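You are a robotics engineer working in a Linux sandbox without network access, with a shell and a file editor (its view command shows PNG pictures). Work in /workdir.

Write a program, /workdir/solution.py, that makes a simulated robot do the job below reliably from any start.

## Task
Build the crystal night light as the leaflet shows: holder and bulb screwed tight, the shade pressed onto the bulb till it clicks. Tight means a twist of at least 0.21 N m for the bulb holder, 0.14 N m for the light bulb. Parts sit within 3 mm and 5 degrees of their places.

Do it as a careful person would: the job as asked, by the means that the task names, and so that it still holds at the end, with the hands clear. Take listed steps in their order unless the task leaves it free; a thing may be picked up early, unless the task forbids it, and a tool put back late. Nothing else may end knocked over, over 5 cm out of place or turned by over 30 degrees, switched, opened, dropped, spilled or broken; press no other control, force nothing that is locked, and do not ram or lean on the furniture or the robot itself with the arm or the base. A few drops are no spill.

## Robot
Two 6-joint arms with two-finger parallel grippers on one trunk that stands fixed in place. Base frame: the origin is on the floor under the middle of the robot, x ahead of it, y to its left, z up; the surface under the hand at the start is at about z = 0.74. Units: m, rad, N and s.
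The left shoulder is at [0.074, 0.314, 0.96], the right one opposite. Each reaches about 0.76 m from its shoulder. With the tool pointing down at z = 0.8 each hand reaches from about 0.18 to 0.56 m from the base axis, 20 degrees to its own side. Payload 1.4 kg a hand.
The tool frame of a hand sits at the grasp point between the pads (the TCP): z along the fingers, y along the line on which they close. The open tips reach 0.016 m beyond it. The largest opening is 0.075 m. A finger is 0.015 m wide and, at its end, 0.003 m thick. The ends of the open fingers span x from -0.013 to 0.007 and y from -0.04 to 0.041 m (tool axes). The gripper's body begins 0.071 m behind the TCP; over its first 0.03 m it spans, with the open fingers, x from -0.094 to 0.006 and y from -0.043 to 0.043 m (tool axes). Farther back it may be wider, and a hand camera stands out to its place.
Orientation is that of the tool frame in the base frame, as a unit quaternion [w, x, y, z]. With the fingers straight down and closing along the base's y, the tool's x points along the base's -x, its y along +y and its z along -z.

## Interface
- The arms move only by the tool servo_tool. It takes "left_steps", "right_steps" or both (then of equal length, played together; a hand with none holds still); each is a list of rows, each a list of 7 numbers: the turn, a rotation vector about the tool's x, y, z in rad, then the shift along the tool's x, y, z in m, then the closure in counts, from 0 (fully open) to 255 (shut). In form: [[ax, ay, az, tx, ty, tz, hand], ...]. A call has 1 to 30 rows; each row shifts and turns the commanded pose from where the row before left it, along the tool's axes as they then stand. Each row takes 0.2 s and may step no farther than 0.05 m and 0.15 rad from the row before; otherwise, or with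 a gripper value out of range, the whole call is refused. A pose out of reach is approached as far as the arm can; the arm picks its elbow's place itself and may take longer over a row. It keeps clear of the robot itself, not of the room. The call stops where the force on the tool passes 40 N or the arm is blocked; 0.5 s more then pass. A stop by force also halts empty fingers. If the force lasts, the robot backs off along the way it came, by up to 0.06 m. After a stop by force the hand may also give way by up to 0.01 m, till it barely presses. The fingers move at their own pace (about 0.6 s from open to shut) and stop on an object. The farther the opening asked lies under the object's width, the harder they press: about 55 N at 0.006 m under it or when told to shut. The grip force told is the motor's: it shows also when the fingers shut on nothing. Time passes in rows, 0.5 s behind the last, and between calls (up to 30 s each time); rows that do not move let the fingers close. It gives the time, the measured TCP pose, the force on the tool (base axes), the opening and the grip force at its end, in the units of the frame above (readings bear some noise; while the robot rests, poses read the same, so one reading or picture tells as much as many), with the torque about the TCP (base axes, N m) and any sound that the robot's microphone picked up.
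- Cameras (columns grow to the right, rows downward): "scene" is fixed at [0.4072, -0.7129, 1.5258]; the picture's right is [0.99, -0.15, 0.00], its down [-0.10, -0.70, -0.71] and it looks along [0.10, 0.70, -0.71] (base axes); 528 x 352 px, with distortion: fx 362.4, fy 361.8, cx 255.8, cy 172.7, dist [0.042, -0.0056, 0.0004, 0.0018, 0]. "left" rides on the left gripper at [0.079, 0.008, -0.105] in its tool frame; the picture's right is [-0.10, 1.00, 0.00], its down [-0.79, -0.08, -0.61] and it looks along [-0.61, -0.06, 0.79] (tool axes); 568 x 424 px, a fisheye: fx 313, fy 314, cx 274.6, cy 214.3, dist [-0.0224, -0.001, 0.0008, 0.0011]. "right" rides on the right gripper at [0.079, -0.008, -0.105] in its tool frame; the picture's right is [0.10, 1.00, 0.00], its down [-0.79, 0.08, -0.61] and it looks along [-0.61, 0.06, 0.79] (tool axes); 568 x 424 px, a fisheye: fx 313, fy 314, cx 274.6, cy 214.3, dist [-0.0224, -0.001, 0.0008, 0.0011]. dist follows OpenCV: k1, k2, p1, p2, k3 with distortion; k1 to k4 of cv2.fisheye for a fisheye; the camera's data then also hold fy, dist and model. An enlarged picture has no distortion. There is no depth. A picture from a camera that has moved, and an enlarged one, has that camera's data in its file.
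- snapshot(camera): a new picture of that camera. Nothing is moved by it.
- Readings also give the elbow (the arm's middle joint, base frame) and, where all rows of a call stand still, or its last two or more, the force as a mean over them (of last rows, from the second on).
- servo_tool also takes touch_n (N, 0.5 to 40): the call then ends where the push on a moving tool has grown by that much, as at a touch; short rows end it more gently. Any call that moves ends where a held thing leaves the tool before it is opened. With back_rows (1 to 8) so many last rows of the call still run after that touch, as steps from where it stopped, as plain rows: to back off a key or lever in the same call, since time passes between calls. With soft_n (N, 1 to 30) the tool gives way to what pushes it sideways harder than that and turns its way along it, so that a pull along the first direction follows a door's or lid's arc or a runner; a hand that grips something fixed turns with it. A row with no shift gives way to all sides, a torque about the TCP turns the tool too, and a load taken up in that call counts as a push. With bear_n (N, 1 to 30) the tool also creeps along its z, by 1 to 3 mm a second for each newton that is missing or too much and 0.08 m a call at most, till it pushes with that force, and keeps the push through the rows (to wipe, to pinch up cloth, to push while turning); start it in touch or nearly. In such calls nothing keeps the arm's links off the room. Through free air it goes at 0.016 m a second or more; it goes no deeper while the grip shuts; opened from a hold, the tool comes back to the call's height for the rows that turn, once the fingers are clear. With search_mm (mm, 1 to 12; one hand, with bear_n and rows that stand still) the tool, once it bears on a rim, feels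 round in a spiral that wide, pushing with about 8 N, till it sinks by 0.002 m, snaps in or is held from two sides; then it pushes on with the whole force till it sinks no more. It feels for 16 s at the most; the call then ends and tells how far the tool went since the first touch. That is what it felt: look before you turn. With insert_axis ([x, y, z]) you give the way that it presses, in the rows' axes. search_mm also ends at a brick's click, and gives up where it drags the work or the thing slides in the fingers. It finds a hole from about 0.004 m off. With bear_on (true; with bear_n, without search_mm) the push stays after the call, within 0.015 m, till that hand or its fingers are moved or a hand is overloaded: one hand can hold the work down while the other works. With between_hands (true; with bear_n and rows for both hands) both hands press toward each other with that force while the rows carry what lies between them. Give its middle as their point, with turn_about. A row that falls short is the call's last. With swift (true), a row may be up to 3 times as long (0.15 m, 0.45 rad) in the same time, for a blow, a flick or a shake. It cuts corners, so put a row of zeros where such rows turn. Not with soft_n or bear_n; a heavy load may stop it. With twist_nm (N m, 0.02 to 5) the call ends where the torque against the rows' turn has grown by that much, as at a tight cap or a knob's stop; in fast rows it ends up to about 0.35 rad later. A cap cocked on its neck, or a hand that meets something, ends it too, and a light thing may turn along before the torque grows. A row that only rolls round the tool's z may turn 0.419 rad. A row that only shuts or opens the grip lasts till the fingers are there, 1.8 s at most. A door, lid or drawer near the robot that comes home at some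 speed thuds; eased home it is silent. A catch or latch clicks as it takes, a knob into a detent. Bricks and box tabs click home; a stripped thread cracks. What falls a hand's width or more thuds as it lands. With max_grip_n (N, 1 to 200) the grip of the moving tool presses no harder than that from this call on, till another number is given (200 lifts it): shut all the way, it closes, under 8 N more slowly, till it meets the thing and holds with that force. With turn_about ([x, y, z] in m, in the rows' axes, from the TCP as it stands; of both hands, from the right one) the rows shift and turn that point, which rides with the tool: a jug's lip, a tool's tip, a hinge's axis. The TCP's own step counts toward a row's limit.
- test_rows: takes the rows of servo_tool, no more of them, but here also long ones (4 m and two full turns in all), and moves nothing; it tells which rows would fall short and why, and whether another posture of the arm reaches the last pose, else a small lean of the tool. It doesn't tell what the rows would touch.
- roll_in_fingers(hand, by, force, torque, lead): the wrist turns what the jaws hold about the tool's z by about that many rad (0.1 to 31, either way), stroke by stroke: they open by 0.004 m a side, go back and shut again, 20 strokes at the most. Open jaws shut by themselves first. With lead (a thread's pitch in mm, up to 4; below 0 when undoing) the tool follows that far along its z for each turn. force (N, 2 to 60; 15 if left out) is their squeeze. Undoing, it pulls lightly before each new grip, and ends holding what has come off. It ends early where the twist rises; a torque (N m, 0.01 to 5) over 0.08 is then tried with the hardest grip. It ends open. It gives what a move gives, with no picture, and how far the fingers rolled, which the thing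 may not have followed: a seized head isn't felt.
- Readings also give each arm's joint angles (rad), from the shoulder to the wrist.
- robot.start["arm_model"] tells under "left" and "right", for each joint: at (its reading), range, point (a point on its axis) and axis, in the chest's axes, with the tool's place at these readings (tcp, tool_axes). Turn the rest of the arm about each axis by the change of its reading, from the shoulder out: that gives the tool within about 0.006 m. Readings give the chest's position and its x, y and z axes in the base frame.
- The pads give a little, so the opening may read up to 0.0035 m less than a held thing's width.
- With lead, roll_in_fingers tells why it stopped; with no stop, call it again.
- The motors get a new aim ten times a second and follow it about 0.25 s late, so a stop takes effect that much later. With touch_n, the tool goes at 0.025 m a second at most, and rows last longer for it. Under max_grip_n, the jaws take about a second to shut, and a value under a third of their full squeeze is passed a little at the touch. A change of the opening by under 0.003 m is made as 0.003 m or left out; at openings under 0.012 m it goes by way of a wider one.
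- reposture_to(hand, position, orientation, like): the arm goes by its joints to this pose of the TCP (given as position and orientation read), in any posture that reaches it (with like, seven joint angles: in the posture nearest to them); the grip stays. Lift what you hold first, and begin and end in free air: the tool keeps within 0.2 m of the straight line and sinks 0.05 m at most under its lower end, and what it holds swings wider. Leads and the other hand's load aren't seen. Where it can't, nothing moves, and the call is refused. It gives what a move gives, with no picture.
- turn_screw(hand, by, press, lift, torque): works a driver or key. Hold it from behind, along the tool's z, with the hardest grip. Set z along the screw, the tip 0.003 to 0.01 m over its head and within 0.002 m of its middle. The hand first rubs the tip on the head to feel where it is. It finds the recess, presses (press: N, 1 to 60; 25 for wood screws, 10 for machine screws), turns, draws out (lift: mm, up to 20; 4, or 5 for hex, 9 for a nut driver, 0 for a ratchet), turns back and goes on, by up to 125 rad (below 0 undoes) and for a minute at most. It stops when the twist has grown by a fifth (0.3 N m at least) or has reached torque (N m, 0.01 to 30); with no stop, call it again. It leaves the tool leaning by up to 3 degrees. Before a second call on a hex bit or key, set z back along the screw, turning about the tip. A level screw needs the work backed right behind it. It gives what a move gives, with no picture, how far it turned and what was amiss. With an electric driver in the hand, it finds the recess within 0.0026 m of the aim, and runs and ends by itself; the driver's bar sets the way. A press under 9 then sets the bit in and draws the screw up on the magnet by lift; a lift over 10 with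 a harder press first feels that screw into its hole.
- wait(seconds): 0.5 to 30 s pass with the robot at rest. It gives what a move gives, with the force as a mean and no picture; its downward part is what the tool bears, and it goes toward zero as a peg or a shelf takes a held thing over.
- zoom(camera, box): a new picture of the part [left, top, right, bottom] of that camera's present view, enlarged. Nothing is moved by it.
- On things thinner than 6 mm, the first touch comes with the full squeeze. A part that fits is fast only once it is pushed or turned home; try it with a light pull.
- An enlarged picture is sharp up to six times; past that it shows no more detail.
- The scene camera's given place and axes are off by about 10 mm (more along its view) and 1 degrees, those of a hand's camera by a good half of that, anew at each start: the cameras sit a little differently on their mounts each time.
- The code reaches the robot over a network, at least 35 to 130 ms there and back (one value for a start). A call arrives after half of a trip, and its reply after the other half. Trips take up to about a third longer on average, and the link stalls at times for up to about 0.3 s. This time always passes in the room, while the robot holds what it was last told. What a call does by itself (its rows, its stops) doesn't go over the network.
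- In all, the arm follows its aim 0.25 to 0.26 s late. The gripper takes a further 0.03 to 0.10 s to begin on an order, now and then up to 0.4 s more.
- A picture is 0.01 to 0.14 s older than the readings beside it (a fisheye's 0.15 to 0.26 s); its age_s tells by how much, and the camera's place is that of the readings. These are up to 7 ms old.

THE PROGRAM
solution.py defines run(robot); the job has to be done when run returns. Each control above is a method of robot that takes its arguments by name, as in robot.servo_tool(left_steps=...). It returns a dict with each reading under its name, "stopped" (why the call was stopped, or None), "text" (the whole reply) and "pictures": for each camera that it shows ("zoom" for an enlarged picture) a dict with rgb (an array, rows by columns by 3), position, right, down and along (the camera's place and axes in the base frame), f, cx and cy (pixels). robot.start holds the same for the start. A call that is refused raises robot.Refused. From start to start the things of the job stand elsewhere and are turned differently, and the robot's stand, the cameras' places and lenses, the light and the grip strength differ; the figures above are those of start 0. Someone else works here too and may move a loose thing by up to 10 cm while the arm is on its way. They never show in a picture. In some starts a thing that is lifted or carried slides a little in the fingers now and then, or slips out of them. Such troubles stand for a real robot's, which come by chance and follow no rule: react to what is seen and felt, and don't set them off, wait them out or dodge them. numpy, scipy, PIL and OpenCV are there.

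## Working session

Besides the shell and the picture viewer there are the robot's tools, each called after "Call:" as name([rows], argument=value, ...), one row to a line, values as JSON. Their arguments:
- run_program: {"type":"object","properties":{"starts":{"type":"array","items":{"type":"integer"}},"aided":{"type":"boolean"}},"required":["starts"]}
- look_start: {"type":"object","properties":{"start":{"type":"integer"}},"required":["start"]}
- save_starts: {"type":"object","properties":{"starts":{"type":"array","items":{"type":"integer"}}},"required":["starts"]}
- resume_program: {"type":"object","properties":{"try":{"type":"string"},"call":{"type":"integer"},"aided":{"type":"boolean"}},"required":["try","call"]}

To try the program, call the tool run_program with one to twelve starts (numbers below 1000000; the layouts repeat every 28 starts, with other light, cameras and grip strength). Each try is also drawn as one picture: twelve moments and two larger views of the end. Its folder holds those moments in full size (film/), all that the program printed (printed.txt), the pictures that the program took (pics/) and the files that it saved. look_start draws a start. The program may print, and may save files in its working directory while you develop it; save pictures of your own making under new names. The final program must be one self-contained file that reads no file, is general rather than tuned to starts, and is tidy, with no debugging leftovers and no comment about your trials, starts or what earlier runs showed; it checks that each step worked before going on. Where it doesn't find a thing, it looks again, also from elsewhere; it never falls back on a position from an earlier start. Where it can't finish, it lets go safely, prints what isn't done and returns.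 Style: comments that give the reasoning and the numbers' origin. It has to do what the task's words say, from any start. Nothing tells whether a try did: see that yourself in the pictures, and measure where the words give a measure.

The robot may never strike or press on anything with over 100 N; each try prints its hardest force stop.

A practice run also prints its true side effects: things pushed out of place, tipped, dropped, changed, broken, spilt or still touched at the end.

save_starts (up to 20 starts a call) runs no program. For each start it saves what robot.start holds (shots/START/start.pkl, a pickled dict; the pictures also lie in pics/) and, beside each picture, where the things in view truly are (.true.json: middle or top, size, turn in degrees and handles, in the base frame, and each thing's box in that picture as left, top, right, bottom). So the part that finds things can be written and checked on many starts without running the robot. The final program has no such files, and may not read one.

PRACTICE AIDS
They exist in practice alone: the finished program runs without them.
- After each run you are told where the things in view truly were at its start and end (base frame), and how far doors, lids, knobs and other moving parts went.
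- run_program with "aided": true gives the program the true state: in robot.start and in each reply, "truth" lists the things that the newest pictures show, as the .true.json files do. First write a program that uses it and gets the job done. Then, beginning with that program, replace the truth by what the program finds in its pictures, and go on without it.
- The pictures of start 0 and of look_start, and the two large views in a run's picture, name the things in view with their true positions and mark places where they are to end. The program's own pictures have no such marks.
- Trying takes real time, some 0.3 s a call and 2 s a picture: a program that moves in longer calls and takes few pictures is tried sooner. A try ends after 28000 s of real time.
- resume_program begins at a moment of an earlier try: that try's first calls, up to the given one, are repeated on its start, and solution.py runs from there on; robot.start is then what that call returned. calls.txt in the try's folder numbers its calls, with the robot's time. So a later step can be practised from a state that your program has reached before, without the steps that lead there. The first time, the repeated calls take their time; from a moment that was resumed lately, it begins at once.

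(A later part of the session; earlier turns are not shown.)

```bash
cd /workdir && ls && wc -l src/*.py && cat mk.sh
```

```text
__pycache__
an1.py
an2.py
an3.py
an4.py
an5.py
an6.py
dev.py
ed.py
kin.py
kin0.py
mk.sh
mont.py
old
pics
reach.py
runs
shots
solution.py
src
start0
t1.py
t10.py
t11.py
t12.py
t13.py
t14.py
t15.py
t16.py
t17.py
t18.py
t19.py
t2.py
t20.py
t21.py
t22.py
t23.py
t24.py
t25.py
t26.py
t27.py
t28.py
t29.py
t3.py
t30.py
t31.py
t32.py
t33.py
t4.py
t40.py
t41.py
t42.py
t43.py
t44.py
t45.py
t46.py
t47.py
t48.py
t49.py
t5.py
t50.py
t6.py
t7.py
t8.py
t9.py
tl.py
v
    80 src/a_geo.py
   138 src/b_shapes.py
   211 src/c_view.py
   182 src/d_kin.py
     1 src/e0.py
     9 src/e1.py
    15 src/e10.py
     5 src/e11.py
    21 src/e12.py
    16 src/e13.py
    15 src/e14.py
    29 src/e15.py
     3 src/e16.py
    39 src/e17.py
    40 src/e18.py
    20 src/e19.py
    14 src/e2.py
    10 src/e20.py
    24 src/e21.py
    20 src/e22.py
    28 src/e3.py
    22 src/e4.py
    31 src/e5.py
    17 src/e6.py
    25 src/e7.py
     9 src/e8.py
    16 src/e9.py
   106 src/e_room.py
   342 src/f_arm.py
   123 src/g_eyes.py
   377 src/ga_map.py
   234 src/h_hands.py
   217 src/i_build.py
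   215 src/j_screw.py
   166 src/k_shade.py
    55 src/l_job.py
    30 src/x0.py
    84 src/x1.py
    82 src/x2.py
  3071 total
#!/bin/sh
export LC_ALL=C; cd /workdir; cat src/[a-w]*_*.py src/x2.py src/$1.py > solution.py; python3 -m py_compile solution.py
```

```bash
cd /workdir && cat src/a_geo.py src/b_shapes.py src/c_view.py
```

```text
from itertools import chain, product

import cv2
import numpy as np
from scipy.optimize import least_squares
from scipy.spatial.transform import Rotation

# ----------------------------------------------------------------------------------------------
# Geometry
# ----------------------------------------------------------------------------------------------
UP = np.array([0.0, 0.0, 1.0])
DEG = np.pi / 180


def norm(v):
    return float(np.sqrt(np.dot(v, v)))


def unit(v):
    v = np.asarray(v, float)
    return v / (np.linalg.norm(v, axis=-1, keepdims=True) + 1e-12)


def cross(a, b):
    return np.array([a[1] * b[2] - a[2] * b[1], a[2] * b[0] - a[0] * b[2], a[0] * b[1] - a[1] * b[0]])


def turn(v):
    """Rotation matrix of a rotation vector."""
    t = norm(v)
    if t < 1e-12:
        return np.eye(3)
    x, y, z = np.asarray(v) / t
    k = np.array([[0, -z, y], [z, 0, -x], [-y, x, 0]])
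    return np.eye(3) + np.sin(t) * k + (1 - np.cos(t)) * k @ k


def rotvec(m):
    return Rotation.from_matrix(m).as_rotvec()


def angle(a, b):
    return float(np.arctan2(norm(cross(a, b)), np.dot(a, b)))


def swing(a, b):
    """The smallest rotation that takes direction a to direction b."""
    return turn(unit(cross(a, b)) * angle(a, b))


def across(a):
    """Two unit vectors at right angles to a and to each other."""
    e = unit(cross(a, [1.0, 0, 0] if abs(a[0]) < 0.8 else [0, 1.0, 0]))
    return e, cross(a, e)


def leaning(tilt, azimuth):
    return np.array([np.sin(tilt) * np.cos(azimuth), np.sin(tilt) * np.sin(azimuth), np.cos(tilt)])


def tilted(tilts, step):
    """Axes at those tilts (degrees) in all directions, about step degrees apart."""
    return [leaning(t * DEG, a) for t in tilts
            for a in np.linspace(0, 2 * np.pi, max(1, int(360 * np.sin(t * DEG) / step)), endpoint=False)]


def flat(v):
    return np.asarray(v) * [1.0, 1.0, 0.0]


def over_by(value, limit):
    """By how much a value exceeds a limit, or 0."""
    return np.maximum(value - limit, 0)


def nearest_rotation(m):
    u, _, v = np.linalg.svd(m)
    return u @ v


# ----------------------------------------------------------------------------------------------
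# Shapes.  Every part is turned on a lathe, so a profile describes it: points (r, z) in mm from
# the middle of its height, running up the outside; z points up in the finished lamp.  A third
# number marks a corner that shows as a line even where it is not part of the silhouette (or,
# if negative, one that is not there at all).
# ----------------------------------------------------------------------------------------------
class Shape:
    def __init__(self, name, profile, size=None):
        self.name = name
        self.r, self.z = np.array([p[:2] for p in profile], float).T * 1e-3
        self.sharp = np.array([p[2] if len(p) > 2 else 0 for p in profile], float)
        self.radius, self.top, self.bottom = self.r.max(), self.z.max(), self.z.min()
        self.reach = np.hypot(self.r, self.z).max()
        self.size = size or self.reach  # radius of what a close look has to take in

    def contains(self, r, z):
        """Whether points, given by radius and height, lie inside the profile (crossing count)."""
        r0, z0, r1, z1 = self.r, self.z, np.roll(self.r, -1), np.roll(self.z, -1)
        inside = np.zeros(r.shape, bool)
        for k in np.flatnonzero(z0 != z1):
            at = r0[k] + (z - z0[k]) * (r1[k] - r0[k]) / (z1[k] - z0[k])
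            inside ^= ((z0[k] > z) != (z1[k] > z)) & (r < at)
        return inside

    def depth(self, axis):
        """How far the part reaches below its middle when its axis points that way."""
        return float(np.max(self.r * np.hypot(axis[0], axis[1]) - self.z * axis[2]))

    def hides(self, points, eye, centre, axis):
        """Whether the part lies on the way from each point to the eye."""
        way = unit(eye - points)
        rel = points - centre
        mid = -np.sum(rel * way, 1)
        t = np.maximum(mid[:, None] + self.reach * np.linspace(-1, 1, 25), 0.002)
        x = rel[:, None] + way[:, None] * t[..., None]
        z = x @ axis
        r = np.sqrt(np.maximum(np.sum(x * x, 2) - z * z, 0))
        return (self.contains(r + 3e-4, z + 3e-4) & self.contains(r + 3e-4, z - 3e-4)).any(1)

    def outline(self, centre, axis, eye, step):
        """Points, tangents and weights of the lines that the part shows to an eye."""
        v = eye - centre
        h = v @ axis
        rho = norm(v - h * axis) + 1e-9
        e1 = (v - h * axis) / rho if rho > 1e-6 else across(axis)[0]
        e2 = cross(axis, e1)
        r, z = self.r, self.z
        nr, nz = np.roll(z, -1) - z, r - np.roll(r, -1)
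        limit = nr * r - nz * (h - z)  # a face is seen where nr * rho * cos(phi) exceeds this

        # Circles: at sharp corners, and wherever a seen face borders on one that is turned away.
        count = np.where(r > 0, np.maximum(6, 2 * np.pi * r / step), 0).astype(int)
        k = np.repeat(np.arange(len(r)), count)
        phi = (np.arange(len(k)) - (np.cumsum(count) - count)[k] + 0.5) / count[k] * 2 * np.pi
        after = nr[k] * rho * np.cos(phi) > limit[k]
        before = nr[k - 1] * rho * np.cos(phi) > limit[k - 1]
        convex = (nr[k - 1] * nz[k] - nz[k - 1] * nr[k]) > 0
        weight = np.where(after & before, self.sharp[k], (after != before) & convex & (self.sharp[k] >= 0))
        k, phi, weight = k[weight > 0], phi[weight > 0], weight[weight > 0]
        rr, zz, dr, dz, dphi = [r[k]], [z[k]], [0 * phi], [0 * phi], [1 + 0 * phi]
        phis, weights = [phi], [weight]

        # Straight silhouettes of the cones and cylinders.
        for k in np.flatnonzero((nr > 0) & (np.abs(limit) < nr * rho)):
            n = int(np.hypot(nr[k], nz[k]) / step + 0.7)
            s = np.tile((np.arange(n) + 0.5) / max(n, 1), 2)
            phis.append(np.repeat([1.0, -1.0], n) * np.arccos(limit[k] / (nr[k] * rho)))
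            for values, new in ((rr, r[k] - s * nz[k]), (zz, z[k] + s * nr[k]), (dr, 0 * s - nz[k]),
                                (dz, 0 * s + nr[k]), (dphi, 0 * s), (weights, 0 * s + 1)):
                values.append(new)
        rr, zz, dr, dz, dphi, phi = (np.concatenate(a)[:, None] for a in (rr, zz, dr, dz, dphi, phis))
        out = np.cos(phi) * e1 + np.sin(phi) * e2
        points = centre + rr * out + zz * axis
        tangents = unit(dr * out + dz * axis + dphi * (np.cos(phi) * e2 - np.sin(phi) * e1))
        seen = ~self.hides(points, eye, centre, axis)
        return points[seen], tangents[seen], np.concatenate(weights)[seen]


class Fingertip:
    """The outline of a finger's end as the hand's camera sees it, from the pad's near corner (mm)."""
    name, radius, reach = "fingertip", 0.02, 0.03
    CORNER = np.array([0.0056, 0, 0.016])
    LINE = np.array([(-19, 0, 0.35), (-7.3, 0, 13.5), (-4.7, 0, 16.1), (5.6, 0, 16), (6.2, 1, 15.6), (6.2, 1.9, 16.15),
                     (6.2, 2.76, 15.44), (6.2, 7.45, -11.1), (6.2, 9.8, -16.9)]) * 1e-3 - CORNER

    def __init__(self, rot, sign):
        self.line = self.LINE * [1, sign, 1] @ rot.T

    def outline(self, centre, axis, eye, step):
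        counts = [int(norm(b - a) / step * 2) + 1 for a, b in zip(self.line, self.line[1:])]
        points = [np.linspace(a, b, 2 * n + 1)[1::2] for a, b, n in zip(self.line, self.line[1:], counts)]
        return centre + np.concatenate(points), np.repeat(unit(np.diff(self.line, axis=0)), counts, 0), np.ones(sum(counts))


def arc(radius, z, first, last, n):
    return [(radius * np.cos(a), z + radius * np.sin(a)) for a in np.linspace(first, last, n)]


def bored(outside):
    """Adds the 11 mm through hole, with its 1 mm chamfer at each end, to a profile."""
    lo, hi = outside[0][1], outside[-1][1]
    return [(5.5, lo + 1, 0.7), (6.5, lo, 0.5)] + outside + [(6.5, hi, 0.5), (5.5, hi - 1, 0.7)]


def ball(radius, half):
    a = np.arcsin(half / radius)
    return bored(arc(radius, 0, -a, a, 17))


COLLAR = Shape("bronze collar", bored([(17, -6, 1), (17, 2, 0.7), (12, 6)]))
LARGE_BALL = Shape("large crystal ball", ball(23, 21))
BEAD = Shape("brass bead", bored([(9, -6), (12, -4, 0.7), (12, 4, 0.7), (9, 6)]))
SMALL_BALL = Shape("small crystal ball", ball(18.5, 16.5))
DISH = Shape("drip dish", bored([(11, -11), (34, -5.1), (34, -4.1, 1), (10.9, -8.4, 0.3), (10.9, 11, 1)]))
SLEEVE = Shape("candle sleeve", bored([(11, -18.8, 1), (11, 18.8, 1)]))
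HOLDER = Shape("bulb holder", [(0, -9), (5.35, -9), (5.35, -17.9, 0.5), (6.35, -18.9, 0.5), (11, -18.9, 0.5),
                               (15, -14.9, 0.5), (15, 3.7, 0.7), (15, 18.9, 1), (8.2, 18.9, 0.3), (7.2, 17.9, 0.5),
                               (7.2, 9), (0, 9)])
BULB = Shape("light bulb", [(0, -35.1), (4.4, -35.1), (6.5, -30.8), (6.5, -19.7, 0.3), (7.9, -18.2), (10.9, -8.2)]
             + arc(20.9, 14.2, -46.5 * DEG, 90 * DEG, 17))
SHADE = Shape("small lampshade", [(0, -47), (61.5, -47), (60, -43, 1), (42.2, 25.7, 1), (40.2, 30, 1), (0, 30)])
# The foot's heights count from the table.
FOOT = Shape("night light foot", [(0, 0), (52, 0), (52, 9, 0.7), (46.3, 10.4, 0.5), (44.1, 16.5, 0.7), (15, 24),
                                  (5, 24), (5, 194), (4, 196), (0, 196)], 0.055)
# The rod's upper end, from its tip: 12 mm of thread, then the plain shaft.
ROD = Shape("rod", [(0, -36), (5, -36, -1), (5, -11.9, 1), (4.9, -11.4), (4.9, -2.5), (3.95, 0, 1), (0, 0)], 0.02)
SHAFT = Shape("rod", [(0, -15), (5, -15, -1), (5, 15, -1), (0, 15)])
# Sleeve, holder and bulb as one, from the holder's middle: so tall a shape tells its distance well.
CANDLE = Shape("candle", [(0, -57), (11, -57, 1), (11, -18.9, 0.5), (15, -14.9, 0.5), (15, 3.7, 0.7), (15, 18.9, 1),
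                          (7.9, 18.9), (10.9, 29.8)] + arc(20.9, 52.2, -46.5 * DEG, 90 * DEG, 17))
STACK = [COLLAR, LARGE_BALL, BEAD, SMALL_BALL, DISH, SLEEVE]  # in the leaflet's order
BALLS = (LARGE_BALL, SMALL_BALL)
# Heights over the table in the finished lamp (m): the rod's tip, and the middle of each part.
ROD_TOP = 0.196
HEIGHTS = {FOOT: 0.0, COLLAR: 0.030, LARGE_BALL: 0.057, BEAD: 0.084, SMALL_BALL: 0.1065, DISH: 0.134,
           SLEEVE: 0.1638, HOLDER: 0.202, BULB: 0.240, SHADE: 0.266}


# ----------------------------------------------------------------------------------------------
# Pictures and fitting
# ----------------------------------------------------------------------------------------------
class View:
    """A picture with its lens and its camera's pose (eye; axes as columns right, down, along)."""

    def __init__(self, picture, eye=None, axes=None):
        self.rgb = np.asarray(picture["rgb"])[..., :3].astype(np.float32)
        self.size = np.array(self.rgb.shape[1::-1])
        self.f = np.array([picture["f"], picture.get("fy", picture["f"])], float)
        self.c = np.array([picture["cx"], picture["cy"]], float)
        self.k = np.array(picture["dist"], float) if picture.get("model") == "fisheye" else None
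        self.eye = np.array(picture["position"], float) if eye is None else eye
        self.axes = nearest_rotation(np.c_[picture["right"], picture["down"], picture["along"]]) if axes is None else axes
        self.free = cv2.erode((self.rgb.max(2) > 0).astype(np.uint8), np.ones((3, 3))) > 0
        self.free = cv2.morphologyEx(self.free.astype(np.uint8), cv2.MORPH_CLOSE, np.ones((15, 15))) > 0
        self.q = self.tool = self.opening = None
        self.screens = []  # other things, which may stand in the way
        self.cache = {}

    def bend(self, t):
        return 1 + t ** 2 * (self.k[0] + t ** 2 * (self.k[1] + t ** 2 * (self.k[2] + t ** 2 * self.k[3])))

    def project(self, points):
        x = (np.asarray(points) - self.eye) @ self.axes
        if self.k is None:
            return x[..., :2] / np.maximum(x[..., 2:], 1e-3) * self.f + self.c
        r = np.hypot(x[..., :1], x[..., 1:2]) + 1e-12
        t = np.minimum(np.arctan2(r, x[..., 2:]), 1.5)
        return x[..., :2] / r * t * self.bend(t) * self.f + self.c

    def rays(self, pixels):
        x = (np.asarray(pixels, float) - self.c) / self.f
        if self.k is None:
            return unit(np.concatenate([x, np.ones_like(x[..., :1])], -1)) @ self.axes.T
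        r = np.hypot(x[..., :1], x[..., 1:]) + 1e-12
        t = r
        for _ in range(4):
            t = r / self.bend(t)
        return np.concatenate([x / r * np.sin(t), np.cos(t)], -1) @ self.axes.T

    def scale(self, point):
        """Pixels to the metre at that point."""
        d = point - self.eye
        return self.f[0] / (norm(d) if self.k is not None else max(d @ self.axes[:, 2], 0.02))

    def usable(self, pixels):
        u = np.round(pixels).astype(int)
        inside = np.all((u > 2) & (u < self.size - 3), -1)
        u = np.clip(u, 0, self.size - 1)
        return inside & self.free[u[..., 1], u[..., 0]]

    def covered(self, points):
        """Whether the camera's own hand is in the way of those points."""
        if self.tool is None:
            return np.zeros(points.shape[:-1], bool)
        x, eye = (points - self.tool[0]) @ self.tool[1], (self.eye - self.tool[0]) @ self.tool[1]
        way = x - eye
        # The fingers' sides toward the camera: 3 mm thick at the end, 8 mm at 15 mm behind the TCP.
        t = (0.007 - eye[0]) / np.minimum(way[..., 0], -1e-9)
        at = eye + t[..., None] * way
        out = np.abs(at[..., 1]) - self.opening / 2
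        hidden = (t < 1) & (at[..., 2] < 0.017) & (out < np.interp(at[..., 2], [-0.05, -0.015, 0.016], [0.025, 0.0095, 0.0045]))
        hidden &= (out > -0.0005) | (at[..., 2] < -0.058)
        # Their pads, whose far edges slope back at 45 degrees.
        t = (np.sign(way[..., 1]) * (self.opening / 2 + 0.001) - eye[1]) / (way[..., 1] + 1e-12)
        at = eye + t[..., None] * way
        hidden |= (t > 0) & (t < 1) & (at[..., 2] < 0.017) & (at[..., 0] < 0.008) & (at[..., 0] > at[..., 2] - 0.026)
        for other in self.screens:
            hidden |= other.shape.hides(points.reshape(-1, 3), self.eye, other.centre, other.axis).reshape(hidden.shape)
        return hidden

    def channels(self, blur):
        """Brightness and two colour differences."""
        if blur not in self.cache:
            r, g, b = cv2.split(cv2.GaussianBlur(self.rgb, (0, 0), blur))
            self.cache[blur] = cv2.merge([(r + g + b) / 3, 1.2 * (r - b), 1.2 * (g - (r + b) / 2)])
        return self.cache[blur]

    def directions(self, shrink, spread):
        """Edge directions as doubled-angle vectors, near unit length on any clear edge."""
        if (shrink, spread) not in self.cache:
            img = self.channels(0.7 * shrink)[::shrink, ::shrink]
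            gx, gy = (cv2.Sobel(img, -1, *d) / (8 * img[..., :1] + 200) for d in ((1, 0), (0, 1)))
            field = np.dstack([(gx * gx - gy * gy).sum(2), 2 * (gx * gy).sum(2)])
            field /= (gx * gx + gy * gy).sum(2, keepdims=True) + 0.02 ** 2
            field *= self.free[::shrink, ::shrink, None]
            self.cache[shrink, spread] = cv2.GaussianBlur(field, (0, 0), spread)
        return self.cache[shrink, spread]

    def agreement(self, points, ways, shrink, spread):
        """How well the edges at rows of points run along those ways, as a mean for each row."""
        u = self.project(points)
        x, y = np.moveaxis(unit(self.project(points + 1e-4 * ways) - u), 2, 0)
        field = cv2.remap(self.directions(shrink, spread), (u / shrink).astype(np.float32), None, cv2.INTER_LINEAR)
        return np.mean(field[..., 0] * (y * y - x * x) - field[..., 1] * 2 * x * y, 1)

    def lines(self, shape, centre, axis, spacing):
        """A part's outline in this picture: points, tangents, weights, pixels and normals."""
        points, tangents, weights = shape.outline(centre, axis, self.eye, spacing)
        u = self.project(points)
        t = unit(self.project(points + 1e-4 * tangents) - u)
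        return points, tangents, weights, u, np.c_[-t[:, 1], t[:, 0]]

    def edges(self, u, normals, reach, blur):
        """Edge strength along each normal, at whole pixels from -reach to reach."""
        s = np.arange(-reach - 1, reach + 2)[None, :, None]
        along = np.c_[normals[:, 1], -normals[:, 0]][:, None] * 1.5 * blur
        grid = (u[:, None] + s * normals[:, None]).astype(np.float32)
        img = self.channels(blur)
        v = sum(cv2.remap(img, (grid + k * along).astype(np.float32), None, cv2.INTER_LINEAR,
                          borderMode=cv2.BORDER_REPLICATE) for k in (-1, 0, 1)) / 3
        contrast = np.linalg.norm(v[:, 2:] - v[:, :-2], axis=2) / (v[..., 0].mean(1, keepdims=True) + 25)
        return contrast * blur * self.usable(grid[:, 1:-1])


class Fit:
    """A part's pose as one picture shows it: the share of its outline that is shown there, and the
    share of that which lies on edges (score).  Since a third does so by chance, what speaks for
    the pose is the length of outline matched beyond that (support)."""

    def __init__(self, shape, centre, axis, score=0.0, info=None, shown=1.0, length=0.0):
        self.shape, self.centre, self.axis = shape, np.array(centre, float), np.array(axis, float)
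        self.score, self.info, self.shown, self.support = score, info, shown, (score - 1 / 3) * length


def search(view, shape, poses, radius, keep=3):
    """Slides the outline of each trial pose over the picture, up to radius (m) across the view."""
    scale = view.scale(poses[0][0])
    shrink = int(np.clip(scale * shape.radius / 22, 1, 6))
    pad = int(radius * scale / shrink) + 2
    field = view.directions(shrink, 0.9)
    found = []
    for centre, axis in poses:
        _, _, w, u, n = view.lines(shape, centre, axis, max(shape.reach / 14, 2 * shrink / scale))
        if len(u) < 8:
            continue
        cell = np.round(u / shrink).astype(int)
        lo, hi = cell.min(0), cell.max(0) + 1
        stamp = np.zeros((*(hi - lo)[::-1], 2), np.float32)
        np.add.at(stamp, (cell[:, 1] - lo[1], cell[:, 0] - lo[0]),
                  w[:, None] * np.c_[n[:, 0] ** 2 - n[:, 1] ** 2, 2 * n[:, 0] * n[:, 1]])
        if (hi - lo).max() > 900:
            continue
        window = cv2.warpAffine(field, np.float32([[1, 0, pad - lo[0]], [0, 1, pad - lo[1]]]),
                                tuple(int(x) for x in hi - lo + 2 * pad), flags=cv2.INTER_NEAREST)
        _, best, _, at = cv2.minMaxLoc(cv2.matchTemplate(window, stamp, cv2.TM_CCORR))
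        mid = view.project(centre)
        move = swing(view.rays(mid), view.rays(mid + (np.array(at) - pad) * shrink))
        found.append(Fit(shape, view.eye + move @ (centre - view.eye), move @ axis, best / w.sum()))
    return sorted(found, key=lambda f: -f.score)[:keep]


def refine(view, start, place=0.01, lean=0.2, first=0.0012):
    """Pulls the outline onto the edges.  place (m) and lean (rad) tie it to its starting pose."""
    shape, centre, axis = start.shape, start.centre.copy(), start.axis.copy()
    scale = view.scale(centre)
    fine = max(0.8, scale * 1.2e-4)
    blur = 0.7 if fine < 1 else 1.0
    spacing = max(shape.reach / 40, 2.5 / scale)
    for width in np.r_[np.geomspace(max(first * scale, 1.5 * fine), fine, 7), fine]:
        points, tangents, w, u, n = view.lines(shape, centre, axis, spacing)
        ok = view.usable(u) & ~view.covered(points)
        shown = w[ok].sum() / max(w.sum(), 1)
        if ok.sum() < 12:
            return Fit(shape, centre, axis, 0.0, None, shown)
        points, tangents, w, u, n = points[ok], tangents[ok], w[ok], u[ok], n[ok]
        reach = int(2.5 * width) + 2
        g = view.edges(u, n, reach, blur)
        s = np.arange(1 - reach, reach)
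        peak = (g[:, 1:-1] >= g[:, :-2]) & (g[:, 1:-1] > g[:, 2:])
        merit = peak * g[:, 1:-1] ** 2 / (g[:, 1:-1] ** 2 + 0.025 ** 2) * np.exp(-0.25 * (s / width) ** 2)
        k, i = np.argmax(merit * g[:, 1:-1] ** 0.3, 1), np.arange(len(u))
        a, b, c = g[i, k], g[i, k + 1], g[i, k + 2]
        off = s[k] + np.clip(0.5 * (a - c) / (a - 2 * b + c - 1e-9), -0.5, 0.5)
        sure = merit[i, k] * np.exp(0.25 * (s[k] ** 2 - off ** 2) / width ** 2)

        # An edge point and the eye span a plane with the tangent; the model point belongs in it.
        plane = unit(np.cross(view.rays(u + off[:, None] * n), tangents))
        e = np.array(across(axis))
        jac = np.c_[plane, np.cross(points - centre, plane) @ e.T]
        gap = np.sum(plane * (points - view.eye), 1)
        weight = w * sure * (scale / width) ** 2 * min(1, 40 / len(u))
        info = jac.T @ (jac * weight[:, None])
        tie = np.array([place ** -2] * 3 + [lean ** -2] * 2)
        drift = np.r_[centre - start.centre, e @ cross(start.axis, axis)]
        step = -np.linalg.solve(info + np.diag(tie), jac.T @ (weight * gap) + tie * drift)
        centre, axis = centre + step[:3], turn(step[3:] @ e) @ axis
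    lift = np.zeros((5, 6))
    lift[:3, :3], lift[3:, 3:] = np.eye(3), e
    return Fit(shape, centre, axis, float(w @ sure / w.sum()), lift.T @ info @ lift, shown, w.sum() * spacing)


def mouths(view, fit):
    """The likeliest axes of a glass ball.  It bends all lines inside it, but the ring at its bore's
    nearer end shows true, as long as that lies within 54 degrees of the line of sight."""
    shape, toward = fit.shape, unit(view.eye - fit.centre)
    e = np.array(across(toward))
    axes = np.array(tilted(np.arange(0, 55, 2), 2)) @ np.r_[e, [toward]]
    a, phi = unit(np.cross(axes, e[0])), np.linspace(0, 2 * np.pi, 32, endpoint=False)[:, None]
    out = np.cos(phi) * a[:, None] + np.sin(phi) * np.cross(axes, a)[:, None]
    shrink = max(1, int(view.scale(fit.centre) * 0.00035))
    score = sum(view.agreement(fit.centre + axes[:, None] * height + radius * out, np.cross(axes[:, None], out), shrink, 1.0) / 2
                for radius, height in ((0.0055, shape.top - 0.001), (0.0065, shape.top)))
    found = []
    while len(found) < 4:
        found.append(Fit(shape, fit.centre, axes[score.argmax()], score.max()))
        score[axes @ found[-1].axis > np.cos(25 * DEG)] = -1
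    return found
```

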